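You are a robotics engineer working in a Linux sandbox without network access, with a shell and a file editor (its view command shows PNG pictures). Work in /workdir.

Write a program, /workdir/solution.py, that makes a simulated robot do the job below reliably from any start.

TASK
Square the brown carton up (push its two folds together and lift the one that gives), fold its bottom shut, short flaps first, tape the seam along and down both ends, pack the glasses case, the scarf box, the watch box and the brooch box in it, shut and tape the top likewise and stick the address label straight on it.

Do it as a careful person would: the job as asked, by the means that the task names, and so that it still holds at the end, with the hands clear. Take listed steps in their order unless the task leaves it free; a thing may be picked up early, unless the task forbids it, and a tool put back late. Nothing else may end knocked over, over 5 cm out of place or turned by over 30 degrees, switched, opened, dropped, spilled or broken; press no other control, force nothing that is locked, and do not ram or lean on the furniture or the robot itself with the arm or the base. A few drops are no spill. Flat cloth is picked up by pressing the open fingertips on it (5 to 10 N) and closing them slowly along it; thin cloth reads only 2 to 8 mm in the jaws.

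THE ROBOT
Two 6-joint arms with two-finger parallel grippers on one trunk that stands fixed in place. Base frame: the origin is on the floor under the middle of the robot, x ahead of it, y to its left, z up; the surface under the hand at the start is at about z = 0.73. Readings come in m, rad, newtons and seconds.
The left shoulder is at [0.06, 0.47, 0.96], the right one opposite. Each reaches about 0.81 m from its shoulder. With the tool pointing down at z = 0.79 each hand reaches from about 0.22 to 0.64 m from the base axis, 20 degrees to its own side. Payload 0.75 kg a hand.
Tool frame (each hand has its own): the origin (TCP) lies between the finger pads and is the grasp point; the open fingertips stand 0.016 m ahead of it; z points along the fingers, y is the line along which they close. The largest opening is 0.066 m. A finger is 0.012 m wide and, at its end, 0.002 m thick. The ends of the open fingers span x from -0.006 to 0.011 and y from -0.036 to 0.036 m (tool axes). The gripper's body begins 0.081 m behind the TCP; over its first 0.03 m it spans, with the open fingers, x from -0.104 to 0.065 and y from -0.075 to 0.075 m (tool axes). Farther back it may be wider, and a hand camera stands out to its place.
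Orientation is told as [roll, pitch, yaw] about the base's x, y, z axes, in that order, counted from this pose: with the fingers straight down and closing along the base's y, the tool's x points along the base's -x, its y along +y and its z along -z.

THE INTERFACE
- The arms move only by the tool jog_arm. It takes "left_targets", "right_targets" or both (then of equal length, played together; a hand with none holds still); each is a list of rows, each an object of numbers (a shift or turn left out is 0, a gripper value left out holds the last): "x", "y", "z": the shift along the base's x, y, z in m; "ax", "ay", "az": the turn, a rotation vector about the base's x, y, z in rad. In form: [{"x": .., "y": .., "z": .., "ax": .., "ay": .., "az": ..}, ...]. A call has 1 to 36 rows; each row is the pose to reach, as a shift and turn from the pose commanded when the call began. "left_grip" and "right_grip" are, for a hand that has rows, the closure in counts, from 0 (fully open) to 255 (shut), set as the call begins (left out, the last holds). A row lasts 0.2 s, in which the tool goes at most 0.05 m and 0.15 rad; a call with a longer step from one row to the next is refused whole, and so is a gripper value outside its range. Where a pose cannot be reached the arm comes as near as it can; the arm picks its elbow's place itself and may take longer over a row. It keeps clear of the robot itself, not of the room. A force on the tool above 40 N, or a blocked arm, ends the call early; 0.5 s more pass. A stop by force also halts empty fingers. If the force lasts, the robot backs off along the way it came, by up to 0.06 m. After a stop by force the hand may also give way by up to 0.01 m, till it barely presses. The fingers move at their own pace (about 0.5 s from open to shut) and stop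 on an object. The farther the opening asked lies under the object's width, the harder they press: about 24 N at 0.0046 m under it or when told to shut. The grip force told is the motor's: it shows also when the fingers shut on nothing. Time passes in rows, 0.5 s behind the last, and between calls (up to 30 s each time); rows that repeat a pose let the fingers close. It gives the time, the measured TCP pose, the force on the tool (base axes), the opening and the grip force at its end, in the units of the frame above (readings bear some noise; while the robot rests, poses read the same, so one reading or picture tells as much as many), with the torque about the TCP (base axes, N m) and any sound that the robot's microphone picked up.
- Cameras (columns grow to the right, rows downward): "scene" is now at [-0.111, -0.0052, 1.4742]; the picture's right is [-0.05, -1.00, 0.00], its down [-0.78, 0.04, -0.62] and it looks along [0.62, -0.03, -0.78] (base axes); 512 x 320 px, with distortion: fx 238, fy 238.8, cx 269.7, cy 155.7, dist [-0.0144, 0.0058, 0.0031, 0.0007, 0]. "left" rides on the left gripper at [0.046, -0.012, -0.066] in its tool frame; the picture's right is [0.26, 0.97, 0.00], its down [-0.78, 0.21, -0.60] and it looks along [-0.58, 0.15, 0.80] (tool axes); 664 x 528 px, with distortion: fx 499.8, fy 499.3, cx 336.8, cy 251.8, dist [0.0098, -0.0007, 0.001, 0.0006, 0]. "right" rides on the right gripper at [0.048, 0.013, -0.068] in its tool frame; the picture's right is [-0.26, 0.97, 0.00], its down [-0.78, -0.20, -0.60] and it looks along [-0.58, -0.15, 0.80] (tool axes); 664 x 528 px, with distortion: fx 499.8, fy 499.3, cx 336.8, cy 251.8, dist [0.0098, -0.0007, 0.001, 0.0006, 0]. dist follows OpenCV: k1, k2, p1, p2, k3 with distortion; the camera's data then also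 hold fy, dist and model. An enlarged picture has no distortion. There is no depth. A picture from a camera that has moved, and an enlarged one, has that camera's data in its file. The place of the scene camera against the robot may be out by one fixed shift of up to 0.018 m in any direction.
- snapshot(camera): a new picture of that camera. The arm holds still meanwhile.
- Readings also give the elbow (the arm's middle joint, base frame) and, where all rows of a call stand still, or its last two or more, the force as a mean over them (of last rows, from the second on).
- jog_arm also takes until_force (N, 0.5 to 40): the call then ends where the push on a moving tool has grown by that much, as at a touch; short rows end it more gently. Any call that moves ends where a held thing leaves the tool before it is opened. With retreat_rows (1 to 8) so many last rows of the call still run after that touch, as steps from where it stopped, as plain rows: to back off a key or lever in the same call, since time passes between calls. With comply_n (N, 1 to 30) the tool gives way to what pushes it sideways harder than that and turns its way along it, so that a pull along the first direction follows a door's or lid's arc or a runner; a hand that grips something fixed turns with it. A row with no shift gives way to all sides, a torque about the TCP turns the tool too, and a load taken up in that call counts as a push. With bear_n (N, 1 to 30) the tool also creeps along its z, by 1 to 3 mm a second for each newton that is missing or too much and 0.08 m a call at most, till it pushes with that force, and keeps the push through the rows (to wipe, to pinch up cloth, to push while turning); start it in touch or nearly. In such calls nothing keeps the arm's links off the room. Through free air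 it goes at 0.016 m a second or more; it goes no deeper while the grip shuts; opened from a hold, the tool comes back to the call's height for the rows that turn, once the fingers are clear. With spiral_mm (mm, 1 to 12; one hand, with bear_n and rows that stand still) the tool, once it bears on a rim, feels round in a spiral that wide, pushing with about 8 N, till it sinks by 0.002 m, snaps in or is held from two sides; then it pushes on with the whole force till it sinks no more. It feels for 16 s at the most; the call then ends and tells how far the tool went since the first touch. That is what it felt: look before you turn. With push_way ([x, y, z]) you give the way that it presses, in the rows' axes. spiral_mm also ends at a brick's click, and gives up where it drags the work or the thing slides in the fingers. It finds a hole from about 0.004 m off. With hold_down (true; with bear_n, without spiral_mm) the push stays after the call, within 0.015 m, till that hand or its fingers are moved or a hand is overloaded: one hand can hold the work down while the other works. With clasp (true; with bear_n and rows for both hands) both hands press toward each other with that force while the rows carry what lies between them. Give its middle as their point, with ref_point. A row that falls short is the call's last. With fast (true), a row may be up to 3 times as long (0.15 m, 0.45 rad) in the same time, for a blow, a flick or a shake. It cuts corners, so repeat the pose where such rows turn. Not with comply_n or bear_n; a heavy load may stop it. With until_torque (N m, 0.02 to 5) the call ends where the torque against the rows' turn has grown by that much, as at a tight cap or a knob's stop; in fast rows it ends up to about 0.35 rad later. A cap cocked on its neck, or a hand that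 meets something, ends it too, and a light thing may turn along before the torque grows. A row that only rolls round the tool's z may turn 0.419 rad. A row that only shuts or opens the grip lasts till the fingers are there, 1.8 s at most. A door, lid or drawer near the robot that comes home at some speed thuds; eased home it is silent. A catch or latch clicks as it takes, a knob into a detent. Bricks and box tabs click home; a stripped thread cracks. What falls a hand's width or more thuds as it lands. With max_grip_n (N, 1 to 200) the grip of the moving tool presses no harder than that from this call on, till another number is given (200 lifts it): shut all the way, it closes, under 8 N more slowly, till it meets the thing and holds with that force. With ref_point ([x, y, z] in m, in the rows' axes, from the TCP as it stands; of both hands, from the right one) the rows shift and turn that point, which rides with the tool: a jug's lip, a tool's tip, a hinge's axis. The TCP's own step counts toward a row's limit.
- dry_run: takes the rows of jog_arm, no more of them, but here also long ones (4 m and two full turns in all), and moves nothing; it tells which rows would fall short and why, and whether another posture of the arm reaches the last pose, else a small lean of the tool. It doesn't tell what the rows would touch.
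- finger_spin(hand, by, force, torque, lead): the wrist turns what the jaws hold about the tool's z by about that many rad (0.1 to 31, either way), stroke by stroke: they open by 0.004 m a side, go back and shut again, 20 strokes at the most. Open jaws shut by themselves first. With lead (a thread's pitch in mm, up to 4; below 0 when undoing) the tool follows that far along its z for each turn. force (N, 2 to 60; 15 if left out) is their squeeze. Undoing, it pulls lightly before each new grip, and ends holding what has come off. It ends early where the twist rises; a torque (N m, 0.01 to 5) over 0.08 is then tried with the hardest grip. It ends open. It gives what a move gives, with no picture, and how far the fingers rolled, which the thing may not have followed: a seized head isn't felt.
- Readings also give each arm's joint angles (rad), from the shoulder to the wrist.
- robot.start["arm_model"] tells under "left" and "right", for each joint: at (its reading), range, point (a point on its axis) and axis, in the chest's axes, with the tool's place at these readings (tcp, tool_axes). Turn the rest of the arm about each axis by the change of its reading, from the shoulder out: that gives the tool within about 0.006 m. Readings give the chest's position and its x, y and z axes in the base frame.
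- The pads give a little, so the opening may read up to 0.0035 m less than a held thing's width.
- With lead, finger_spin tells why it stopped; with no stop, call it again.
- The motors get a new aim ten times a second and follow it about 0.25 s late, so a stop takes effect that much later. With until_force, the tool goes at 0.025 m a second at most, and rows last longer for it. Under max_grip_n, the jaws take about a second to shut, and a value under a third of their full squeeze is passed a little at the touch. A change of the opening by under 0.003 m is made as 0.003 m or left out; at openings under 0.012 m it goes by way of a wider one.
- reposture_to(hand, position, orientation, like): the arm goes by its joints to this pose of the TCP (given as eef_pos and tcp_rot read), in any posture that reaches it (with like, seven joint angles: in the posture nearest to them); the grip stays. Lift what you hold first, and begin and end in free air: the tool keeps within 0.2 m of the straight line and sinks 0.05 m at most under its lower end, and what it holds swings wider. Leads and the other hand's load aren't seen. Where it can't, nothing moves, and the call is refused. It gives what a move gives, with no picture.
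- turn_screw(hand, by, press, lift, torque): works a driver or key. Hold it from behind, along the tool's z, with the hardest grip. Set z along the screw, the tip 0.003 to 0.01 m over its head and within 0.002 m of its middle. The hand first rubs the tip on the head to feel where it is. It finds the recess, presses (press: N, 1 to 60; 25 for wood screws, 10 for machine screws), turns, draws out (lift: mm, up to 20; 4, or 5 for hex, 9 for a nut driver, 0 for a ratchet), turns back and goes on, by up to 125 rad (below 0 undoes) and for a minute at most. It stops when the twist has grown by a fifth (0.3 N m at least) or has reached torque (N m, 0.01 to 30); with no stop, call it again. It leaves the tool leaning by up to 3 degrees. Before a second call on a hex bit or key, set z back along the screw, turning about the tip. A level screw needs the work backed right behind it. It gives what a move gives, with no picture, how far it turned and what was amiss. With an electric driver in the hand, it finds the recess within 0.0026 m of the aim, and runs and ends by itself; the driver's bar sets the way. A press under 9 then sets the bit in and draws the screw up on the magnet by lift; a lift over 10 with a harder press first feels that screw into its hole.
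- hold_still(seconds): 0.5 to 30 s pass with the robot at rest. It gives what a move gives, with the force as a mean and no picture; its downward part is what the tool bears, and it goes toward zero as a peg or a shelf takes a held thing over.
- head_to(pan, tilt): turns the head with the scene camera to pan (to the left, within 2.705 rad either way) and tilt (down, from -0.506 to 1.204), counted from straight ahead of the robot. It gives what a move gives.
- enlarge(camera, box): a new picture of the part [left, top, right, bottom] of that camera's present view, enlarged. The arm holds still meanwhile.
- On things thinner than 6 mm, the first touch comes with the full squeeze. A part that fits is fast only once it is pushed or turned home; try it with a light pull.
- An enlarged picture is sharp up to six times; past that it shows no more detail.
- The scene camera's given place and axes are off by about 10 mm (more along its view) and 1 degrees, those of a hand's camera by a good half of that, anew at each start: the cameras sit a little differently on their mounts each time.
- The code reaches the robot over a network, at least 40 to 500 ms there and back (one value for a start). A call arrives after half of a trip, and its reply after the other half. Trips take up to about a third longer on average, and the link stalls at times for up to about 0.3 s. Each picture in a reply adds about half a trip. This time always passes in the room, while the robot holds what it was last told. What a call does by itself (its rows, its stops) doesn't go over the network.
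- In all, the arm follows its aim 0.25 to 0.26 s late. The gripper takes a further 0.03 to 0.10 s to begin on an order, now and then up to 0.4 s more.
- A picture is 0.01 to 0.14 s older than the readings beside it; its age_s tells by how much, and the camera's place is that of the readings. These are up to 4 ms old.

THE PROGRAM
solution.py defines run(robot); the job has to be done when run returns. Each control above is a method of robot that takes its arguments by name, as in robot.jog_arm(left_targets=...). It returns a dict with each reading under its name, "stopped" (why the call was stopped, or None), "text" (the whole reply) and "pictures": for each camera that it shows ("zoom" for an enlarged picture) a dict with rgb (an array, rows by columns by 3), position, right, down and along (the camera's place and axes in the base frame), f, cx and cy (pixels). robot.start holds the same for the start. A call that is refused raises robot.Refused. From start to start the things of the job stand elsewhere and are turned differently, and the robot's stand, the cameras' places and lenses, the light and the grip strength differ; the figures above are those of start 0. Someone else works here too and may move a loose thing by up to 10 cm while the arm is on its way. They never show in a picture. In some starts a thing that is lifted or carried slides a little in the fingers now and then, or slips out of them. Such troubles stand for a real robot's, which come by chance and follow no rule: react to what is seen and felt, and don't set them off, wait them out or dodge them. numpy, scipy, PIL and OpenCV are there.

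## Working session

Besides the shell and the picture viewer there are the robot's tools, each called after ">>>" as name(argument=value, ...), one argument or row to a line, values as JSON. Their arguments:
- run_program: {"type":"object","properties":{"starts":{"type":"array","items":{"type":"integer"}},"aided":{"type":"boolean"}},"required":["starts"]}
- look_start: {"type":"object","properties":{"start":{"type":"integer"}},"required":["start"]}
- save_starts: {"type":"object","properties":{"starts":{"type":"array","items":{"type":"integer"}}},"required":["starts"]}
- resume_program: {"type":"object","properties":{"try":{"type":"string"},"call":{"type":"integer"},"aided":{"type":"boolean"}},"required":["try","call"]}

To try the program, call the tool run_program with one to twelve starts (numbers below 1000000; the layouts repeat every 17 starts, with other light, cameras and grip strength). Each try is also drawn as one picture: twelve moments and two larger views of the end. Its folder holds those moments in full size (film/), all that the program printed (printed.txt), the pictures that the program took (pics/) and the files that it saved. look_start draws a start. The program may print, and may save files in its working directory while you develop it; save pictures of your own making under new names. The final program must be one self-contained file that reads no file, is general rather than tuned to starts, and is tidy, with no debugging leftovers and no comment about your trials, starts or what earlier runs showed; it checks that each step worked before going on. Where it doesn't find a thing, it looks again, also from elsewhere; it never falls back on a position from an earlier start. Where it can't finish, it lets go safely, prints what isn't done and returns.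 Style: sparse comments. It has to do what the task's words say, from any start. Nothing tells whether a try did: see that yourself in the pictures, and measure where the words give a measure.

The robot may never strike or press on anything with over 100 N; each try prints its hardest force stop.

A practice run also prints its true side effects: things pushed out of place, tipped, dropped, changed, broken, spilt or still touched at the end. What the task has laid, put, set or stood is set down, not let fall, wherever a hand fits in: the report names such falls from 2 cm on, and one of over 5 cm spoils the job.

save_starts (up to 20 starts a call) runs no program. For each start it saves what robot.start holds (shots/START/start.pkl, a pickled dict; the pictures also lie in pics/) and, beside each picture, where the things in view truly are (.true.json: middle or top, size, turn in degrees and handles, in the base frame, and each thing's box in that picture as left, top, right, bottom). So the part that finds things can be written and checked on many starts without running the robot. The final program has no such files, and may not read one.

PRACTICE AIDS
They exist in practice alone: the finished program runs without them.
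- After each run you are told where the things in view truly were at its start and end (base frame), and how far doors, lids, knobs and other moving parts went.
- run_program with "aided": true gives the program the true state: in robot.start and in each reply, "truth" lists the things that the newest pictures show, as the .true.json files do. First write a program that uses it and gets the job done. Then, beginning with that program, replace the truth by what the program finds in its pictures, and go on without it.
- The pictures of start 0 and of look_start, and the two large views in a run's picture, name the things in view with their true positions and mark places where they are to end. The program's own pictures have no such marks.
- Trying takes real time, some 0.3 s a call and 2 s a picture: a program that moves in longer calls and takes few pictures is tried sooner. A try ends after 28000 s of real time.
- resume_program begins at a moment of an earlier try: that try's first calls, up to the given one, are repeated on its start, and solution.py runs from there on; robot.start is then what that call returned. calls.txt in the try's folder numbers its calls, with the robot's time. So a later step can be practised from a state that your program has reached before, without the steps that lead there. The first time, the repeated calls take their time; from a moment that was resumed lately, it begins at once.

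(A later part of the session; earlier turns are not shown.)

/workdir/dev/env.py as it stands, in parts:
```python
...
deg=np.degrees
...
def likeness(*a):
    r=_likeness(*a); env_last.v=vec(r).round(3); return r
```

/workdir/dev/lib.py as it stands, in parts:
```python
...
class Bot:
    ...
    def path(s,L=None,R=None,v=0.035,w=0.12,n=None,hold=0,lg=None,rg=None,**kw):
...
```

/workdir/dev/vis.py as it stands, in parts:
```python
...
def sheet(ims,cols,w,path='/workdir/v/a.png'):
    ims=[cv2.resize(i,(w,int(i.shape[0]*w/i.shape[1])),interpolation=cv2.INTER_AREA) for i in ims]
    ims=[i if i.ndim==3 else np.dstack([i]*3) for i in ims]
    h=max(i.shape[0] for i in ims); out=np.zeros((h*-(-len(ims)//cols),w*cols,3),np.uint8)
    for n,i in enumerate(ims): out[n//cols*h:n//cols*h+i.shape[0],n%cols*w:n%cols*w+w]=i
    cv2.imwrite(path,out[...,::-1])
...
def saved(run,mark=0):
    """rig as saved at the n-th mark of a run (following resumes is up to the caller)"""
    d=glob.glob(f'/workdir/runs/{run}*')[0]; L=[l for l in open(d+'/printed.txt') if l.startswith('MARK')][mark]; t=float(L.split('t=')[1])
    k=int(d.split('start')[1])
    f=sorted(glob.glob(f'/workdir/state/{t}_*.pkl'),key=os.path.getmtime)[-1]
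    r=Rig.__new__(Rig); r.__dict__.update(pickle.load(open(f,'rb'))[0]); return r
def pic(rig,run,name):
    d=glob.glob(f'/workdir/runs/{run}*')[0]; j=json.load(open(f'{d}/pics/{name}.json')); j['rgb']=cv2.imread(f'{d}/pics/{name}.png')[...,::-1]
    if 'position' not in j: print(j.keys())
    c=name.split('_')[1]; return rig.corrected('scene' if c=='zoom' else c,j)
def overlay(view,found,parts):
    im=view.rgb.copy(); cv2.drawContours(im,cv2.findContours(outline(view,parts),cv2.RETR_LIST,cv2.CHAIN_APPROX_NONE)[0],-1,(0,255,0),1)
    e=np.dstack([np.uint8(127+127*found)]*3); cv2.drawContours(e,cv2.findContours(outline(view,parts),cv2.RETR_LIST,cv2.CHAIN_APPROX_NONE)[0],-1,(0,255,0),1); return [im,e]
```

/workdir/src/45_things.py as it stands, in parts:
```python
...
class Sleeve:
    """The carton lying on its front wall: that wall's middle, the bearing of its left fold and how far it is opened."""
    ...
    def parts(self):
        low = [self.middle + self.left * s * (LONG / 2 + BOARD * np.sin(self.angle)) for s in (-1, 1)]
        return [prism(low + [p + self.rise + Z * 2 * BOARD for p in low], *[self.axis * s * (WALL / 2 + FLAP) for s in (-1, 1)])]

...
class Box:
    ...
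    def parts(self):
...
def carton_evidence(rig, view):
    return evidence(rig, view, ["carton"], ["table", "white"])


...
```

```bash
cd /workdir && cat src/50_carton.py src/90_job.py
```

```text
# Handling the carton

HOLD = -0.05


def roomiest(hand, ways, enough=0.3):
    """Of several ways for a hand, the one that keeps its joints farthest from their ends."""
    def worth(way):
        q = vec([inverse(hand, *pose) for pose in way])
        jump = abs(np.diff(q, axis=0)).max() if len(q) > 1 else 0
        return min(min(slack(hand, pose) for pose in way), enough) - (jump > 2) - 0.02 * abs(q[:, 5]).max() * (enough > 0.2)
    return max(ways, key=worth)


def pusher(sleeve, angle, push=0.0, press=0.0, clear=0.0, above=0.0):
    """The right hand with the sides of its fingers on the fold that rises. It leans over the carton as that stands up."""
    left, a = sleeve.left, rad(angle)
    corner = sleeve.middle - left * (LONG / 2 + clear) + SHORT * (Z * np.sin(a) - left * np.cos(a)) + Z * (2 * BOARD + above)
    R = facing(slanted(-left, np.interp(angle, (20, 45, 85), (-5, 14, 47))), left)
    R = R @ turn(vec(0.98, 0, 0.19) * rad(np.interp(angle, (90, 135), (0, -28))))
    point = vec(0.0095, 0, 0.006) + vec(0.001, 0, -0.005) * min(angle / 60, 1)
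    return pressing("right", (corner - R @ point, R), unit(sleeve.middle + left * LONG / 2 - corner) * push - Z * press, corner)


def stopper(sleeve, push=0.0, press=0.0, clear=0.0, above=0.0, tilt=21):
    """The left hand with its tips on the table and their corners against the fold that stays down, as high as its crease."""
    point = sleeve.middle + sleeve.left * (LONG / 2 + clear) + Z * (BOARD + above)
    R = facing(slanted(-sleeve.left, tilt), -sleeve.left)
    return pressing("left", (point - R @ vec(0.009, 0, 0.0155), R), -sleeve.left * push - Z * press, point)


def room_to_square(rig, sleeve):
    """The least gap between the other things and the hands or the carton, if it is squared here."""
    others = rig.others("table", *CARTON)
    upright = clasping(sleeve.middle + Z * 0.11, sleeve.left, LONG / 2 + 0.04, -Z, np.eye(3), 0 * Z)
    reach = [slack("left", stopper(sleeve, clear=0.01, above=0.07)), *[slack(h, upright[h]) for h in HANDS],
             *[slack("right", pusher(sleeve, *at)) for at in ((2,), (135,), (82, 0, 0, 0, 0.07))]]
    return min((min(reach) - 0.06) * 0.1, clearance("left", stopper(sleeve, clear=0.008), others, hand_points(0.012)),
               clearance("right", pusher(sleeve, 2, clear=0.008), others, hand_points(0.03)),
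               *[gap_to_blocks(Sleeve(sleeve.middle, sleeve.yaw, rad(a)).skin(), 0, others) for a in (2, 20, 45, 90, 135)],
               (sleeve.middle[0] - rig.edge - 0.085) * 0.2)


def better_place(rig, sleeve):
    """Where the flat carton can be dragged straight, with more room to square it; None if it has enough."""
    room, others = room_to_square(rig, sleeve), rig.others("table", "platform", *CARTON)
    if room > 0.001:
        return None
    least = min(gap_to_blocks(sleeve.skin(), 0, others), 0.002) - 0.002
    best, score = None, room + 0.002
    for move in itertools.product(np.arange(-0.14, 0.15, 0.01), np.arange(-0.1, 0.11, 0.01), [0]):
        cost = 0.04 * norm(move)
        if 0.012 - cost > score and gap_to_blocks(np.vstack([sleeve.skin() + vec(move) * t for t in (0.25, 0.5, 0.75, 1)]), 0, others) > least:
            place = Sleeve(sleeve.middle + move, sleeve.yaw, FLAT)
            worth = min(room_to_square(rig, place), 0.012) - cost
            if worth > score:
                best, score = place, worth
    return best


def drag(rig, sleeve, target):
    """Moves the flat carton with the right hand's fingertips pressed on its middle."""
    def hand(middle, up=0.0, press=0.0):
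        point = middle - sleeve.left * 0.09 + Z * (0.008 + up)
        return pressing("right", tip_at(point, facing(-Z, -sleeve.axis)), -Z * press, point)

    def miss():
        return (hand(target.middle)[0] - rig.pose("right")[0]) * (1, 1, 0)

    rig.go("right", hand(sleeve.middle, 0.05 + sleeve.rise[2]), grip=FULL)
    if apart(find_sleeve(rig, sleeve.centre, [sleeve.angle], HANDS), sleeve) > 0.01:
        return
    rig.go("right", hand(sleeve.middle, 0.012 + sleeve.rise[2]))
    rig.line("right", hand(sleeve.middle), hand(sleeve.middle, 0, 6), hand(target.middle, 0, 6), speed=0.007, rest=1)
    beyond = 0 * Z
    for _ in range(3):
        if norm(miss()) > 0.003 and norm(beyond) < 0.04:
            beyond = beyond + miss() * min(1, 0.02 / norm(miss()))
            rig.line("right", hand(target.middle + beyond, 0, 6), speed=0.007, rest=1)
    reached = target.middle - miss()
    rig.line("right", hand(reached, 0, 6), hand(reached), hand(reached, 0.06), speed=0.012)


def raise_walls(rig, sleeve, tilt):
    """Pushes the two folds together and lifts the right one until the walls stand. Tells whether they did."""
    def hands(s, above):
        return {"left": stopper(s, 0, 0, 0.006, above, tilt), "right": pusher(s, np.degrees(s.angle), 0, 0, 0.006, above)}

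    def squeeze(*steps, **options):
        rig.lead([{"left": stopper(s, 0.8 * push, 3, tilt=tilt), "right": pusher(s, max(a, angle), push if angle < 10 else min(push, 6))}
                  for a, push in steps], **options)
        return norm(rig.tip("left") - rig.tip("right"))

    rig.travel(hands(sleeve, 0.07), grips={"left": 0.012, "right": 0.03})
    s = find_sleeve(rig, sleeve.centre, [sleeve.angle], HANDS)
    if apart(s, sleeve) > 0.008:
        return False
    angle, most = np.degrees(s.angle), min(15, 6.5 / (s.middle[0] - 0.29 * s.left[0] - 0.06))
    rig.travel(hands(s, 0.02))
    rig.lead([hands(s, 0.006)], speed=0.015)
    rig.settle(*HANDS, within=0.001)
    rig.lead([{"left": stopper(s, 0, 1, 0.004, tilt=tilt), "right": pusher(s, angle, clear=0.004)}], speed=0.005, rest=1)
    squeeze((2, 3), (5, 5), speed=0.006, rest=1)
    span = squeeze((5, most), speed=0.003, rest=7)
    rig.note("squeezed")
    shrunk = span - squeeze((10, most), (18, 10), (28, 7), speed=0.006, rest=1)
    rig.note(f"raised {shrunk * 1000:.0f}")
    if shrunk < 0.005 and angle < 10:
        squeeze((5, 6), (2, 2), speed=0.01)
        rig.lead([hands(s, 0.003), hands(s, 0.06)], speed=0.01)
        return False
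    rig.follow({"left": [stopper(s, 3, 3, tilt=tilt), stopper(s, 2, 2, tilt=tilt), stopper(s, 1, 0, 0, 0.008, 27), stopper(s, 1, 0, 0.003, 0.018, 34)],
                "right": [pusher(s, max(a, angle), f, p) for a, f, p in ((45, 5, 0), (60, 5, 1), (73, 4.5, 3), (85, 4, 6))]}, speed=0.012)
    rig.line("left", stopper(s, 0, 0, 0.03, 0.04, 34), stopper(s, 0, 0, 0.1, 0.14, 34), stopper(s, 0, 0, 0.2, 0.2))
    return True


def overbend(rig, sleeve, seconds):
    """Bends the walls past square for a while, so that they spring back to square."""
    rig.line("right", *[pusher(sleeve, a, 3, p) for a, p in ((92, 8), (100, 8), (110, 7), (120, 6), (128, 5), (135, 5))],
             speed=0.012, rest=2, grip=0.012)
    rig.note("overbent")
    rig.robot.hold_still(seconds=seconds)
    rig.line("right", *[pusher(sleeve, a, above=0.016 * min(1, (135 - a) / 25)) for a in (125, 110, 95, 85)],
             pusher(sleeve, 82, clear=0.04, above=0.07), speed=0.02)


def square_up(rig):
    seconds, drags = 10, 0
    for tilt in (21, 21, 21, 25, 18, 21, 25, 18, 21, 25, 18, 21):
        sleeve = rig.things["carton"]
        if sleeve.angle > rad(85 if seconds < 30 else 80):
            return
        target = sleeve.angle < rad(35) and drags < 5 and better_place(rig, Sleeve(sleeve.middle, sleeve.yaw, FLAT))
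        angles = FLAT, rad(15), rad(45), SQUARE
        try:
            if target:
                drags += 1
                drag(rig, sleeve, target)
            elif raise_walls(rig, sleeve, tilt):
                overbend(rig, rig.things["carton"], seconds)
                seconds, angles = min(2 * seconds, 30), angles[::-1]
        except Failed as trouble:
            print("Squaring again:", trouble)
            rig.withdraw(*HANDS)
        find_sleeve(rig, rig.things["carton"].centre, angles, HANDS)
    raise Failed("the carton does not open")


def clasping(centre, n, half, side, roll, offset, push=0.0):
    """Both hands' tips on two opposite walls: the shut left hand is the pivot, the open right one does the turning."""
    R = facing(n, roll @ side)
    axes = {"left": facing(slanted(heading(rad(-75)) - n, 76), -Z - 0.35 * X), "right": turn(R[:, 1] * -rad(14) * R[2, 0]) @ R}
    out = {}
    for hand, R in axes.items():
        point, inward = centre + SIDE[hand] * n * half + roll @ offset, -SIDE[hand] * n
        corner = R @ vec(0.0025, 0, 0) + inward * 0.0075 * abs(inward @ R[:, 0])
        out[hand] = pressing(hand, tip_at(point - corner, R), inward * push, point)
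    return out


def clasp(rig, thing, find, grasp, half, offset, target, target_axis, angle, lift):
    """Takes the carton between the hands, turns it about the line between them and sets it down.

    Grasp gives the carton's centre and the way to the left hand."""
    def hands(centre, n, gap, roll, push=0.0):
        return clasping(centre, n, half + gap, Z if abs(angle) > 2 else -Z, turn(n * roll), offset, push)

    def hover(thing):
        centre, n = grasp(thing)
        rig.travel(hands(centre + Z * 0.04, n, 0.035, 0), grips={"left": 0, "right": 0.06})

    push = 6
    middle, axis = grasp(approach(thing, hover, find))
    rig.lead([hands(middle, axis, 0.015, 0)], speed=0.02)
    rig.settle(*HANDS)
    rig.lead([hands(middle, axis, 0, 0, push)], speed=0.008, rest=1)
    rig.note("clasped")
    top = vec(target[0], target[1], lift)
    steps = [hands(middle + Z * 0.03, axis, 0, 0, push)]
    for t in np.linspace(0, 1, 1 + int(abs(angle) / rad(10)))[1:]:
        s = min(1, 0.3 + 0.7 * abs(angle) * t / rad(30))
        steps.append(hands(middle + (top - middle) * s, unit(axis + (target_axis - axis) * min(1, 2 * t)), 0, angle * t, push))
    rig.lead(steps, speed=0.02, swing=0.1, rest=1)
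    rig.note("turned")
    rig.lead([hands(target, target_axis, 0, angle, push)], speed=0.012, rest=1)
    rig.note("down")
    rig.lead([hands(target, target_axis, 0.012, angle)], speed=0.01)
    rig.lead([hands(target + Z * 0.04, target_axis, 0.05, angle)])


def stand_on_top(rig, sleeve, place):
    """Stands the squared carton on its top flaps, with its long side from left to right."""
    clasp(rig, sleeve, lambda s: find_sleeve(rig, s.centre, [SQUARE], HANDS), lambda s: (s.centre, s.left), LONG / 2 + BOARD, Z * 0.02,
          vec(place[0], place[1], TABLE + FLAP + WALL / 2), Y, np.pi / 2, 0.91)
    return find_box(rig, Box(place, np.pi / 2, TABLE + FLAP + WALL + 0.001), free=HANDS)


def turn_over(rig, box, place):
    clasp(rig, box, lambda b: find_box(rig, b, free=HANDS), lambda b: (b.at(0, 0, -WALL / 2), b.across), SHORT / 2 + BOARD, -Z * 0.022,
          place.at(0, 0, 0.003 - WALL / 2), place.across, -np.pi, 0.925)
    return find_box(rig, place, free=HANDS)


def flap_way(hand, hinge, inward, arc, fingers, opening=FULL, side=1):
    """Poses that lead the leading fingertip round a hinge: (angle from upright, radius, force).

    The finger is on the flap's outside for side 1 and on its inside for side -1."""
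    ways = []
    for sign in (1, -1):
        R = facing(fingers, sign * np.cross(Z, inward))
        finger = R @ vec(0.003, (opening / 2 + 0.001) * np.sign(R[:, 1] @ inward), 0.016)
        way = []
        for angle, radius, force in arc:
            out, onward = Z * np.cos(rad(angle)) + inward * np.sin(rad(angle)), inward * np.cos(rad(angle)) - Z * np.sin(rad(angle))
            point = hinge + out * radius - onward * BOARD * (side > 0)
            way.append(pressing(hand, (point - finger, R), onward * force * side, point))
        ways.append(way)
    return roomiest(hand, ways)


def splay_long_flaps(rig, box):
    """Bends both long flaps outward, so that the hand fits between them. Their edges need not slide on the fingers."""
    def ways(box):
        out = {}
        for hand, tilt in (("left", 35), ("right", 25)):
            tips = [FLAP * heading(-rad(a)) - 0.018 * heading(-rad(max(a, tilt + 5))) for a in (-12, 0, 15, 30, 45, 60, 72, 82)]
            arc = [(np.degrees(bearing(t)), norm(t), 1.5 * (i > 1)) for i, t in enumerate(tips)]
            out[hand] = flap_way(hand, box.at(0, SIDE[hand] * SHORT / 2), -SIDE[hand] * box.across, arc,
                                 slanted(-SIDE[hand] * box.across, tilt) + box.along * 0.3 * (hand == "left"), 0.045, -1)
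        return out

    def hover(box):
        rig.travel({h: (w[0][0] - w[0][1][:, 2] * 0.05, w[0][1]) for h, w in ways(box).items()}, grips=dict.fromkeys(HANDS, 0.045))

    for _ in range(3):
        box = approach(box, hover, lambda b: find_box(rig, b, (1, 3), HANDS))
        rig.settle(*HANDS)
        rig.follow(ways(box), speed=0.012, rest=2)
        rig.note("splayed")
        rig.robot.hold_still(seconds=8)
        rig.follow({h: [w[-2], w[-3], (w[-3][0] + Z * 0.07, w[-3][1])] for h, w in ways(box).items()}, speed=0.015)
        keep(rig, box.bent(0, -45))
        rig.park(*HANDS)
        box = find_box(rig, box.bent(0, -35), (1, 3), HANDS)
        if box.flaps[1::2].max() < -25:
            return box
    raise Failed("the long flaps do not stay apart")


def fold_short_flaps(rig, box, packed):
    """Both short flaps at once, so that the carton stays put, and well past flat, so that they stay down."""
    depth, aside, opening = (124, 0.03, 0) if packed else (138, 0, FULL)
    arc = [(-18, 0.11, 0) if packed else (-35, 0.075, 0), (-15, 0.055, 0)]
    arc += [(a, 0.045, 2) for a in range(0, depth - 4, 15)] + [(depth, 0.045, 5)]

    def ways(box):
        box = box.near_yaw(rad(130))
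        fingers = {h: slanted(-SIDE[h] * box.along, 40) for h in HANDS}
        if packed:
            fingers = {"left": slanted(box.across - 0.5 * box.along, 38), "right": slanted(box.along, 8)}
        return {h: flap_way(h, box.at(SIDE[h] * LONG / 2, aside, -0.004), -SIDE[h] * box.along, arc, fingers[h], opening) for h in HANDS}

    def hover(box):
        rig.travel({h: w[0] for h, w in ways(box).items()}, grips=dict.fromkeys(HANDS, opening))

    for _ in range(2):
        box = approach(box, hover, lambda b: find_box(rig, b, free=HANDS))
        rig.follow({h: w[1:2] for h, w in ways(box).items()})
        rig.settle(*HANDS)
        rig.follow({h: w[2:] for h, w in ways(box).items()}, speed=0.01, rest=2)
        rig.note("bent")
        rig.robot.hold_still(seconds=10)
        rig.follow({h: [(w[-1][0] + Z * 0.05, w[-1][1]), (w[0][0] + Z * 0.03, w[0][1])] for h, w in ways(box).items()}, speed=0.02)
        box = find_box(rig, Box(box.middle, box.yaw, box.rim, (75, box.flaps[1], 75, box.flaps[3])), (0, 2), HANDS)
        rig.note(f"shorts {box.flaps.round()}")
        if box.flaps[::2].min() > 40:
            return Box(box.middle, box.yaw, box.rim, (80, box.flaps[1], 80, box.flaps[3]))
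    raise Failed("the short flaps do not stay down")


def slide(rig, box, target, flap):
    """Pinches an upright flap, given by the way from the middle to it, and slides the carton to the target."""
    def way(box):
        stages = [Box(box.middle + (target.middle - box.middle) * t, box.yaw + wrap(target.yaw - box.yaw) * t, box.rim)
                  for t in np.linspace(0, 1, 10)]
        return roomiest("right", [[(b.at(flap[0] * (LONG + BOARD) / 2, flap[1] * (SHORT + BOARD) / 2, FLAP - 0.022),
                                    facing(-Z, sign * (b.across if flap[0] else b.along))) for b in stages] for sign in (1, -1)])

    def hover(box):
        p, R = way(box)[0]
        rig.go("right", (p + Z * 0.06, R), grip=0.05)

    for _ in range(3):
        box = approach(box, hover, lambda b: find_box(rig, b, free=["right"]))
        rig.line("right", way(box)[0], speed=0.02)
        rig.settle("right")
        rig.grip("right", 0, max_grip_n=200)
        rig.line("right", *[(p + Z * 0.003, R) for p, R in way(box)], speed=0.012, swing=0.08)
        rig.settle("right")
        rig.note("swung")
        rig.grip("right", 0.04)
        rig.shift("right", Z * 0.06)
        box = find_box(rig, Box(target.middle, target.yaw, box.rim, box.flaps), free=["right"])
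        if apart(box, target) < 0.016:
            return box
    raise Failed("the carton does not follow the hand")


def on_seam(box, along, across=0.0, up=0.0, force=0 * Z):
    """The open left hand with its fingertips astride the seam."""
    way = unit(box.along - box.across)
    point = box.at(along, across, BOARD + 0.004 + up)
    return pressing("left", tip_at(point, facing(slanted(way, 42), -way)), force, point)


def fold_long_flaps(rig, box, along=-0.025):
    """The left hand folds its flap while the right one holds the short flaps down. Then the other flap follows,
    and the left hand ends up holding both."""
    def on_flap(angle, radius):
        return radius * np.sin(rad(angle)) - BOARD * np.cos(rad(angle)), radius * np.cos(rad(angle)) + BOARD * np.sin(rad(angle))

    def right(inward, up, push=1.5, press=0.0, along=along):
        point = box.at(along, inward - SHORT / 2 - 0.008, up + 0.003)
        return pressing("right", tip_at(point, facing(slanted(box.across, 35), box.across)), box.across * push - Z * press, point)

    def left(inward, up, push=2.0, press=0.0):
        return on_seam(box, along, SHORT / 2 + 0.031 - inward, up - BOARD, -box.across * push - Z * press)

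    def wedge(back, up, push=0.0):
        point = box.at(0, SHORT / 2 - 0.004 - back, up)
        return pressing("right", tip_at(point, facing(slanted(box.across, 56), -box.across)), box.across * push, point)

    def hover(seen):
        nonlocal box
        box = seen
        rig.travel({"left": left(*outside), "right": wedge(0.05, 0.11)}, grips=dict.fromkeys(HANDS, FULL))

    splayed = box.flaps[1::2].min() < -15
    outside = (-0.085 if splayed else -0.035, 0.055, 0)
    arc = [on_flap(a, 0.07) for a in (-45, -30, -15, 0, 15, 30, 44)[0 if splayed else 2:]]
    box = approach(box.near_yaw(0), hover, lambda b: find_box(rig, b, free=HANDS))
    rig.line("right", wedge(0.012, 0.04), speed=0.02)
    rig.settle(*HANDS)
    rig.line("right", wedge(0.008, 0), wedge(0.002, -0.018), speed=0.01, rest=1)
    rig.note("wedged")
    rig.follow({"left": [left(*s) for s in arc], "right": [wedge(0.002, -0.018, 2 * (i > 0)) for i in range(len(arc))]}, speed=0.012)
    rig.follow({"left": [left(*arc[-1], 3, 1.5)], "right": [wedge(0.002, -0.018, 3)]}, rest=12)
    rig.grip("right", 0.02)
    rig.note("left half")
    rig.follow({"left": [left(*on_flap(a, 0.07), 1, 2) for a in (52, 60, 68)],
                "right": [wedge(0.015, -0.01), wedge(0.04, 0.005), wedge(0.075, 0.028)]}, speed=0.012)
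    rig.follow({"left": [left(*on_flap(a, 0.07), 0, f) for a, f in ((76, 3), (85, 5), (90, 8))],
                "right": [wedge(0.11, 0.06), wedge(0.14, 0.09), wedge(0.17, 0.12)]}, speed=0.012)
    rig.note("left flat")
    if rig.tip("left")[2] > box.rim + 0.02:
        raise Failed("the first long flap does not go down")
    box = find_box(rig, Box(box.middle, box.yaw, box.rim, (90, 90, 90, box.flaps[3])), [3])
    rig.go("right", right(*outside), grip=FULL)
    rig.line("left", left(0.065, BOARD, 0, 8), speed=0.01)
    rig.line("right", *[right(*s) for s in arc], speed=0.012)
    rig.line("right", *[right(*on_flap(a, 0.062), *more) for a, *more in ((60, 1, 2, 0.0), (75, 0.5, 4, 0.03), (90, 0, 9, 0.055))],
             speed=0.012, rest=3)
    rig.note("folded")
    box = find_box(rig, box.bent(90, 90))
    rig.line("left", left(0.07, BOARD + 0.004, 0, 3), on_seam(box, HOLD + 0.015, 0.02, 0.005, -box.across - Z * 2),
             on_seam(box, HOLD, 0, 0.004, -box.across - Z * 2), speed=0.01, rest=1)
    rig.settle("left", within=0.006)
    rig.line("left", on_seam(box, HOLD, force=-Z * 9), speed=0.01, rest=1)
    rig.line("right", right(0.06, 0.04, 0, 0, 0.055), right(-0.03, 0.08, 0, 0, 0.055))
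    rig.note("held")
    return find_box(rig, box)


# The job

HIGH_RIM, LOW_RIM = TABLE + FLAP + WALL + 0.001, TABLE + WALL + 0.002


def free_place(rig, x, y, yaw, rim, flaps=(0, 0, 0, 0), play=0.04):
    """The carton as near this place as the things round it allow."""
    edge = vec([(a, b, 0) for a in np.linspace(-1, 1, 9) for b in np.linspace(-1, 1, 7)]) * (LONG / 2 + BOARD, SHORT / 2 + BOARD, 0)
    foot, others = edge @ rz(rad(yaw)).T + vec(x, y, TABLE), rig.others("table", *CARTON)
    moves = [vec(a, b, 0) for a, b in itertools.product(np.linspace(-play, play, 9), repeat=2)]
    move = max(moves, key=lambda m: min(gap_to_blocks(foot + m, 0, others), 0.014) - 0.15 * norm(m)
               + min(foot[:, 0].min() + m[0] - rig.edge + 0.03, 0))
    return Box(vec(x, y, 0) + move, rad(yaw), rim, flaps)


def stand(rig):
    review_items(rig)
    stand_on_top(rig, rig.things["carton"], free_place(rig, 0.41, -0.18, 90, HIGH_RIM).middle)


def bottom_shorts(rig):
    box = fold_short_flaps(rig, rig.things["carton"], False)
    rig.park("left")
    slide(rig, box, free_place(rig, 0.4, -0.17, 158, HIGH_RIM, play=0.015), (0, 1))


def longs(rig):
    fold_long_flaps(rig, rig.things["carton"])


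STEPS = [take_stock, square_up, stand, bottom_shorts, longs]
```

```bash
cd /workdir && cat dev/env.py dev/job.py dev/vis.py dev/dry.py solution.py dev/step.py dev/mont.py
```

```text
"""dev harness: loads src/*.py into this namespace and adds state saving and truth"""
import glob,os,pickle,time,sys
for _f in sorted(glob.glob('/workdir/src/*.py')): exec(compile(open(_f).read(),_f,'exec'))
np.set_printoptions(precision=3,suppress=True,linewidth=170)
deg=np.degrees
class Spy:
    def __init__(s,robot):
        s._r=robot; s.start=robot.start; s.Refused=robot.Refused; s.n=0; s.truth={}; s.fresh={}; s.last=robot.start; s.log=[]; s._take(robot.start)
    def _take(s,r):
        if 'left_eef_pos' in r: s.last=r
        for t in r.get('truth') or []: s.truth[t['name']]=t
        if r.get('truth') and r.get('pictures'): s.fresh={t['name']:t for t in r['truth']}
    def __getattr__(s,k):
        f=getattr(s._r,k)
        def g(**kw):
            s.n+=1
            try: r=f(**kw)
            except s.Refused as e: print(f'   [{s.n}] REFUSED {k}',str(e)[:200]); raise
            s._take(r)
            extra=[l for l in r['text'].split('\n') if l and not l.startswith(('time','left_','right_','chest','head','left joints','right joints','stops so far','hardest'))]
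            if extra and k not in('snapshot','enlarge','head_to'): print(f'   [{s.n}]>>',' | '.join(extra).replace('the force on the tool changed by as much as was asked; the commanded pose now lies on the row\'s line, as far along as the tool got','touch')[:200])
            return r
        return g
def _key(r): return vec(r['time'],*r['left_eef_pos'],*r['right_eef_pos'])
def mark(rig,name):
    spy=rig.robot; rig.now=spy.hold_still(seconds=0.5)
    d={k:v for k,v in rig.__dict__.items() if k!='robot'}
    pickle.dump((d,spy.n,spy.truth),open('/workdir/state/%s.pkl'%'_'.join(map(str,_key(rig.now))),'wb')); print(f'MARK {name} call {spy.n} t={rig.now["time"]}')
def begin(robot,cls=None):
    spy=Spy(robot); cls=cls or Rig
    if robot.start['time']==0: return cls(spy)
    me=_key(robot.start); c=[]
    for f in glob.glob('/workdir/state/*.pkl'):
        d=abs(vec([float(x) for x in os.path.basename(f)[:-4].split('_')])-me)
        if d[1:].max()<0.006 and d[0]<30: c.append((round(d[1:].max()*1000+d[0],1),-os.path.getmtime(f),f))
    d,spy.n,t=pickle.load(open(min(c)[2],'rb')); spy.truth={**t,**spy.truth}; print('resumed, mismatch',min(c)[0])
    rig=cls.__new__(cls); rig.__dict__.update(d); rig.robot=spy; rig.now=robot.start
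    if 'drift' not in d:
        rig.drift={h:np.zeros(6) for h in HANDS}; rig.trim={h:np.zeros(6) for h in HANDS}; rig.weight={h:(0.,np.zeros(3)) for h in HANDS}
    return rig
def say(rig,tag='',hs=HANDS):
    for h in hs:
        p,R=rig.pose(h)
        print(f"[{rig.robot.n}] {tag} {h[0]} p={p} e={((p-rig.aim[h][0])*1000).round()} er={deg(rotvec(R@rig.aim[h][1].T)).round()} F={vec(rig.now[h+'_force']).round()} w={rig.width(h)}".replace(". "," ").replace(".]","]").replace("  "," "))
def cframe(rig):
    """carton centre and axes (to left wall, to back wall, to top) from the newest truth"""
    T={k.replace('brown carton','').strip():v for k,v in rig.robot.fresh.items() if k.startswith('brown carton')}
    M={'':(0,-.0867,0),'back wall':(0,.0867,0),'left wall':(.1218,0,0),'right wall':(-.1218,0,0)}
    a=[];w=[]
    for k,v in M.items():
        if k in T: a.append(v); w.append(T[k]['centre'])
    for s,m in (('front',(0,-.0867,.051)),('back',(0,.0867,.051)),('left',(.1218,0,.047)),('right',(-.1218,0,.047))):
        for e,g in (('top',1),('bottom',-1)):
            k=f'{s} {e} flap'
            if k in T: a.append((m[0],m[1],m[2]*g)); w.append(T[k]['pivot'])
    if len(a)<3: return np.zeros(3),np.eye(3)
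    a=vec(a);w=vec(w); R=Rotation.align_vectors(w-w.mean(0),a-a.mean(0))[0].as_matrix()
    return w.mean(0)-R@a.mean(0),R
def cshow(rig,tag=''):
    c,R=cframe(rig); o=[]; F=rig.robot.fresh
    for n in ('left wall','left bottom','right bottom','front bottom','back bottom','left top','right top','front top','back top'):
        t=F.get('brown carton '+n+('' if 'wall' in n else ' flap'))
        if n=='left wall' and not t: t=F.get('brown carton right wall')
        o.append('%.0f'%t['now'] if t else '?')
    print(f'{tag}:',f'c={c} long={R[:,0].round(2)} up={R[:,2].round(2)}' if o[0]=='?' or abs(float(o[0])-90)<15 else '',f'wall {o[0]} B',*o[1:5],'T',*o[5:]); return c,R
def _note(rig,tag,times=2.2):
    rig.zoom(vec(0.42,-0.17,0.87),times); cshow(rig,tag)
    if getattr(rig,'verbose',1): say(rig,'')
Rig.note=_note
def now(rig,n):
    t=rig.robot.fresh.get('brown carton '+n) or rig.robot.truth.get('brown carton '+n); return t['now']
def true_gun(rig):
    g=rig.robot.truth['red tape gun']; a=rad(g['yaw']); return vec(g['handles'][0])+rz(a)@vec(0.233,-0.034,0),a
FL=rz(np.pi)
def true_hold(rig):
    g=rig.robot.fresh['red tape gun']; p,M=rig.pose('right'); M=M@FL; c=vec(g['centre']); hd=vec(g['handles'][0])
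    d=unit(M.T@(c-hd)); a0=np.arctan2(0.017,0.0934)
    G=ry(np.arctan2(d[2],-d[0]))@DOWN@rz(np.arcsin(d[1])-a0)
    return FL@(M.T@(hd-p)+G@vec(0.233,-0.034,0)),FL@G
def gshow(rig,box,tag=''):
    if 'red tape gun' not in rig.robot.fresh: print('  gun unseen'); return
    o,G=true_hold(rig); p,R=rig.pose('right'); B=np.c_[box.along,box.across,Z]; r=B.T@(p+R@o-box.at(0,0)); W=B.T@R@G
    print(f'   gun {tag} roller {(r*1000).round()} pitch {deg(np.arctan2(-W[2,0],W[0,0])):.0f} w {W[:,2].round(2)} inhand {(o*1000).round()} {deg(rotvec(FL@G@DOWN)).round(1)}')

def old_find_box(rig,box): return true_box(rig).near_yaw(box.yaw)

def true_feeder(rig):
    l=rig.robot.truth['address label']; a=rad(l['yaw']); f=vec(l['centre'])+heading(a+np.pi/2)*0.026
    return [block(f,a,.06,.059,.805),block(l['centre'],a,.038,.057,.806)]
def ishow(rig):
    for n in SIZES:
        t=rig.robot.fresh.get(n)
        if t: print('   ',n[:5],t['centre'],t['yaw'],t['tilt'],end=';')
    print()
def measure_hold(rig):
    rig.zoom(rig.pose('right')[0]-Z*0.08,2.2); hold_gun(rig,*true_hold(rig))
def old_find_gun(rig):
    rig.zoom(vec(.45,-.55,.76),3); return true_gun(rig)
BIAS=0.006
def lshow(rig,tag,cam='left'):
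    p,R=rig.pose(cam); rig.zoom(p+R[:,2]*0.05,5); l=rig.robot.fresh.get('address label')
    print(tag,'tip',p+R[:,2]*.016,'w',rig.width('left'),l and (l['centre'],l['yaw'],l['tilt'],l['foot_top_z']))

_search=Rig.search
def _s(rig,what,spot,point,times,free=()):
    n=[0]
    def sp(v):
        n[0]+=1; r=spot(v)
        if not r: print(f'   [{rig.robot.n}] miss {what} #{n[0]}',getattr(env_last,'v',''))
        return r
    r=_search(rig,what,sp,point,times,free)
    if what=='carton' and getattr(rig,'showfit',1): print(f'   fit {r.middle[:2]} {deg(r.yaw):.0f}',r.flaps.round() if hasattr(r,'flaps') else round(deg(r.angle)),env_last.v)
    return r
Rig.search=_s
class env_last: v=''
_likeness=likeness
def likeness(*a):
    r=_likeness(*a); env_last.v=vec(r).round(3); return r
from env import *
import env,traceback
def run(robot,upto=99):
    rig=begin(robot); rig.verbose=0
    for i,step in enumerate(env.STEPS[:upto]):
        if i<getattr(rig,'stage',0): continue
        t=time.process_time()
        try: step(rig)
        except Failed as e:
            print('FAILED in',step.__name__,e,[f'{f.name}:{f.lineno}' for f in traceback.extract_tb(e.__traceback__)[1:]]); rig.note('failed'); return
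        rig.stage=i+1; mark(rig,f'{step.__name__} cpu {time.process_time()-t:.0f}')
import sys; sys.path.insert(0,'/workdir/dev')
from env import *
import env
def data(k): return pickle.load(open(f'/workdir/data/{k}.pkl','rb'))
def sheet(ims,cols,w,path='/workdir/v/a.png'):
    ims=[cv2.resize(i,(w,int(i.shape[0]*w/i.shape[1])),interpolation=cv2.INTER_AREA) for i in ims]
    ims=[i if i.ndim==3 else np.dstack([i]*3) for i in ims]
    h=max(i.shape[0] for i in ims); out=np.zeros((h*-(-len(ims)//cols),w*cols,3),np.uint8)
    for n,i in enumerate(ims): out[n//cols*h:n//cols*h+i.shape[0],n%cols*w:n%cols*w+w]=i
    cv2.imwrite(path,out[...,::-1])
import json
def saved(run,mark=0):
    """rig as saved at the n-th mark of a run (following resumes is up to the caller)"""
    d=glob.glob(f'/workdir/runs/{run}*')[0]; L=[l for l in open(d+'/printed.txt') if l.startswith('MARK')][mark]; t=float(L.split('t=')[1])
    k=int(d.split('start')[1])
    f=sorted(glob.glob(f'/workdir/state/{t}_*.pkl'),key=os.path.getmtime)[-1]
    r=Rig.__new__(Rig); r.__dict__.update(pickle.load(open(f,'rb'))[0]); return r
def pic(rig,run,name):
    d=glob.glob(f'/workdir/runs/{run}*')[0]; j=json.load(open(f'{d}/pics/{name}.json')); j['rgb']=cv2.imread(f'{d}/pics/{name}.png')[...,::-1]
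    if 'position' not in j: print(j.keys())
    c=name.split('_')[1]; return rig.corrected('scene' if c=='zoom' else c,j)
def overlay(view,found,parts):
    im=view.rgb.copy(); cv2.drawContours(im,cv2.findContours(outline(view,parts),cv2.RETR_LIST,cv2.CHAIN_APPROX_NONE)[0],-1,(0,255,0),1)
    e=np.dstack([np.uint8(127+127*found)]*3); cv2.drawContours(e,cv2.findContours(outline(view,parts),cv2.RETR_LIST,cv2.CHAIN_APPROX_NONE)[0],-1,(0,255,0),1); return [im,e]
"""offline kinematic stand-in for the robot: checks reach, routes and clearance"""
import sys; sys.path.insert(0,'/workdir/dev')
from vis import *
import env
class Fake:
    class Refused(Exception): pass
    def __init__(s,k=1):
        s.start=pickle.load(open(f'/workdir/shots/{k}/start.pkl','rb')); s.r=dict(s.start); s.t=0; s.n=0; s.reset(); s.fresh=s.truth={}
        s.cmd={h:(vec(s.r[h+'_eef_pos']),Rotation.from_euler('xyz',s.r[h+'_tcp_rot']).as_matrix()@DOWN) for h in HANDS}
        for h in HANDS: s.put(h,s.cmd[h])
    def reset(s): s.low={h:9 for h in HANDS}; s.gap=9; s.room=(9,'')
    def put(s,h,pose):
        s.cmd[h]=pose; q=inverse(h,*pose); s.r[h+'_eef_pos']=pose[0]; s.r[h+'_tcp_rot']=Rotation.from_matrix(pose[1]@DOWN).as_euler('xyz'); s.r[h+'_joint angles']=np.insert(q,2,0)
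    def reply(s): s.n+=1; return dict(s.r,stopped=None,text='',time=s.t)
    def jog_arm(s,**o):
        base=dict(s.cmd); n=max(len(o.get(h+'_targets',[])) for h in HANDS)
        for i in range(n):
            for h in HANDS:
                if h+'_targets' in o:
                    r=o[h+'_targets'][i]; s.put(h,(base[h][0]+vec(r['x'],r['y'],r['z']),turn(vec(r['ax'],r['ay'],r['az']))@base[h][1])); s.low[h]=min(s.low[h],slack(h,s.cmd[h]))
            B=[balls(h,inverse(h,*s.cmd[h]),s.rig.load[h]) for h in HANDS]
            s.gap=min(s.gap,gap_between(*B)[0]); N=[k for k in s.rig.blocks if k not in s.skip]
            for h,b in zip(HANDS,B):
                if gap_to_blocks(*b,[s.rig.blocks[k] for k in N])[0]<s.room[0]: s.room=min((gap_to_blocks(*b,[s.rig.blocks[k]])[0],h[0]+':'+k) for k in N)
        s.t+=0.2*n+0.8; return s.reply()
    def hold_still(s,seconds): s.t+=seconds; return s.reply()
    def reposture_to(s,**o): return s.reply()
    skip=('table',)+CARTON
def layout(k):
    f=f'/workdir/data/lay{k}.pkl'
    if not os.path.exists(f):
        from t6 import mkrig
        d=data(k); r=mkrig(d); Zm=d['zooms']; T=d['truth']
        th={n:spot_item(r,Zm['label' if n[0]=='a' else 'items'],n) or Item(n,T[n]['centre'],rad(T[n]['yaw'])) for n in SIZES}; th['sleeve']=spot_sleeve(r,Zm['carton'],[FLAT]); th['gun']=spot_gun(r,Zm['gun'])
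        B={}; [B.update(t.blocks()) for t in th.values()]; fb=B['feeder']
        B.update(spot_clutter(r,Zm['all'],[p for t in th.values() for p in t.parts()]+[slab(fb,fb[2],.125,.125,TABLE,fb[5])]))
        pickle.dump((th,B,r.edge),open(f,'wb'))
    return pickle.load(open(f,'rb'))
def dry(k=1,quiet=False):
    f=Fake(k); rig=Rig(f); f.rig=rig; rig.things,B,rig.edge=layout(k); rig.things['carton']=rig.things['sleeve']; rig.things['tape gun']=rig.things['gun']; rig.log=[]
    def note(tag,*a,**k):
        rig.log.append((tag,f.low['left'],f.low['right'],f.gap,f.room))
        if not quiet: print(f'  {tag}: slack l {f.low["left"]:.2f} r {f.low["right"]:.2f} gap {f.gap*1000:.0f} room {f.room[0]*1000:.0f} {f.room[1]} t={f.t:.0f}')
        f.reset()
    rig.note=note; rig.settle=lambda *a,**k:None; env.find_box=lambda rig,box,*a,**k:keep(rig,box)
    rig.allowance=lambda h,q:0; rig.park(*HANDS); rig.blocks=dict(ROOM,**B); f.reset()
    return rig
def worst(rig):
    L=rig.log; rig.log=[]
    return ' | '.join(f'{n} {min(L,key=lambda l:l[i])[i]:.2f}@{min(L,key=lambda l:l[i])[0]}' for n,i in (('L',1),('R',2)))+f' | gap {min(l[3] for l in L)*1000:.0f} | room {min(l[4] for l in L)[0]*1000:.0f} {min(l[4] for l in L)[1]}@{min(L,key=lambda l:l[4])[0]}'
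import sys
sys.path.insert(0,'/workdir/dev')
def run(robot):
    import step, env
    try: step.run(robot)
    except env.Failed as e: print('FAILED',e)
import sq
def run(robot): sq.run(robot,[('side',21,0,3,-5,-.006),('side',16,0,3,-5,-.006),('side',26,0,3,-5,-.006),('face',28,0,3,-5,-.006),('inner',18,0,3,-5,-.006),('inner',18,.002,0,-5,-.006),
 ('side',21,0,3,-22,0),('face',28,0,3,-22,0),('inner',18,0,3,-22,0),('side',21,0,3,-22,.0015),('side',21,0,3,-22,-.0015),('side',5,0,3,-22,0)])
import sys,glob,os
from PIL import Image,ImageDraw
# usage: mont.py run cols width pat... 
run=sorted(glob.glob('/workdir/runs/*'))[-1] if sys.argv[1]=='-' else glob.glob(f'/workdir/runs/{sys.argv[1]}*')[0]
cols=int(sys.argv[2]);w=int(sys.argv[3]);fs=[]
for p in sys.argv[4:]: fs+=sorted(f for f in glob.glob(f'{run}/{p}') if f.endswith(('png','jpg')))
ims=[Image.open(f).convert('RGB') for f in fs]
ims=[i.resize((w,int(i.height*w/i.width)),Image.LANCZOS) for i in ims]
rows=[ims[i:i+cols] for i in range(0,len(ims),cols)]
W=Image.new('RGB',(w*min(cols,len(ims)),sum(max(i.height for i in r) for r in rows)));y=0;k=0
for r in rows:
    for j,i in enumerate(r):
        ImageDraw.Draw(i).text((3,3),os.path.basename(fs[k])[:-4],fill=(0,255,255));W.paste(i,(j*w,y));k+=1
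    y+=max(i.height for i in r)
W.save('/workdir/v/a.png');print(run,len(fs),W.size)
```

```bash
cd /workdir && cat > dev/step.py <<'E'
import job
def run(robot): job.run(robot,2)
E
grep -h MARK runs/072_start*/printed.txt; ls runs | tail -20; cat > /tmp/a.py <<'E'
import sys; sys.path.insert(0,'/workdir/dev')
from vis import *
r=saved('072_start1'); ims=[]
for n in ('146_zoom','147_zoom'):
    v=pic(r,'072_start1',n); f=carton_evidence(r,v)
    s=Sleeve((0.471,-0.123),r.things['carton'].yaw,rad(93))
    print(r.things['carton'].middle,deg(r.things['carton'].yaw),likeness(v,f,s.parts()))
    ims+=overlay(v,f,s.parts())
sheet(ims,2,700)
E
python3 /tmp/a.py
```

```text
MARK take_stock cpu 10 call 47 t=98.5
MARK take_stock cpu 12 call 48 t=82.4
MARK square_up cpu 13 call 145 t=243.9
MARK take_stock cpu 11 call 47 t=81.8
MARK take_stock cpu 11 call 48 t=83.3
MARK square_up cpu 15 call 102 t=189.5
MARK take_stock cpu 11 call 47 t=95.4
067_start13
067_start14
067_start15
067_start4
067_start5
067_start6
067_start8
067_start9
068_start1
068_start13
068_start7
069_start13
070_start13
071_start13
072_start1
072_start13
072_start4
072_start7
072_start9
073_start1Traceback (most recent call last):
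  File "/tmp/a.py", line 5, in <module>
    v=pic(r,'072_start1',n); f=carton_evidence(r,v)
  File "/workdir/dev/vis.py", line 19, in pic
    d=glob.glob(f'/workdir/runs/{run}*')[0]; j=json.load(open(f'{d}/pics/{name}.json')); j['rgb']=cv2.imread(f'{d}/pics/{name}.png')[...,::-1]
                                                         ~~~~^^^^^^^^^^^^^^^^^^^^^^^^^
FileNotFoundError: [Errno 2] No such file or directory: '/workdir/runs/072_start13/pics/146_zoom.json'
```

View /workdir/v/a.png

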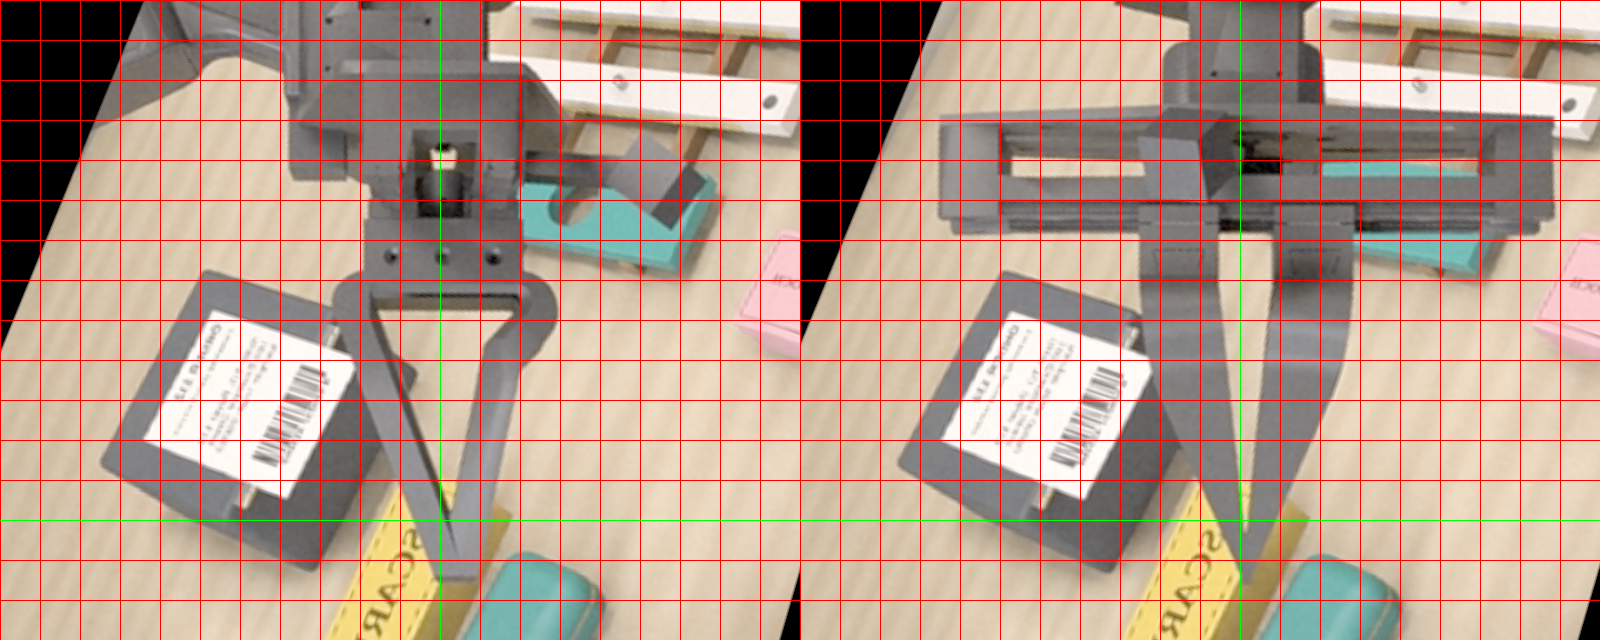

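```bash
cd /workdir && sed -i "s|glob.glob(f'/workdir/runs/{run}\*')\[0\]|sorted(glob.glob(f'/workdir/runs/{run}*'))[0]|g" dev/vis.py && sed -i "s|glob.glob(f'/workdir/runs/{sys.argv\[1\]}\*')\[0\]|sorted(glob.glob(f'/workdir/runs/{sys.argv[1]}*'))[0]|" dev/mont.py && python3 /tmp/a.py
```

```text
[ 0.435 -0.142  0.73 ] 89.38091243468406 (np.float32(0.90468055), np.float64(0.783796006719922))
[ 0.435 -0.142  0.73 ] 89.38091243468406 (np.float32(0.90460014), np.float64(0.7899302351712068))
```

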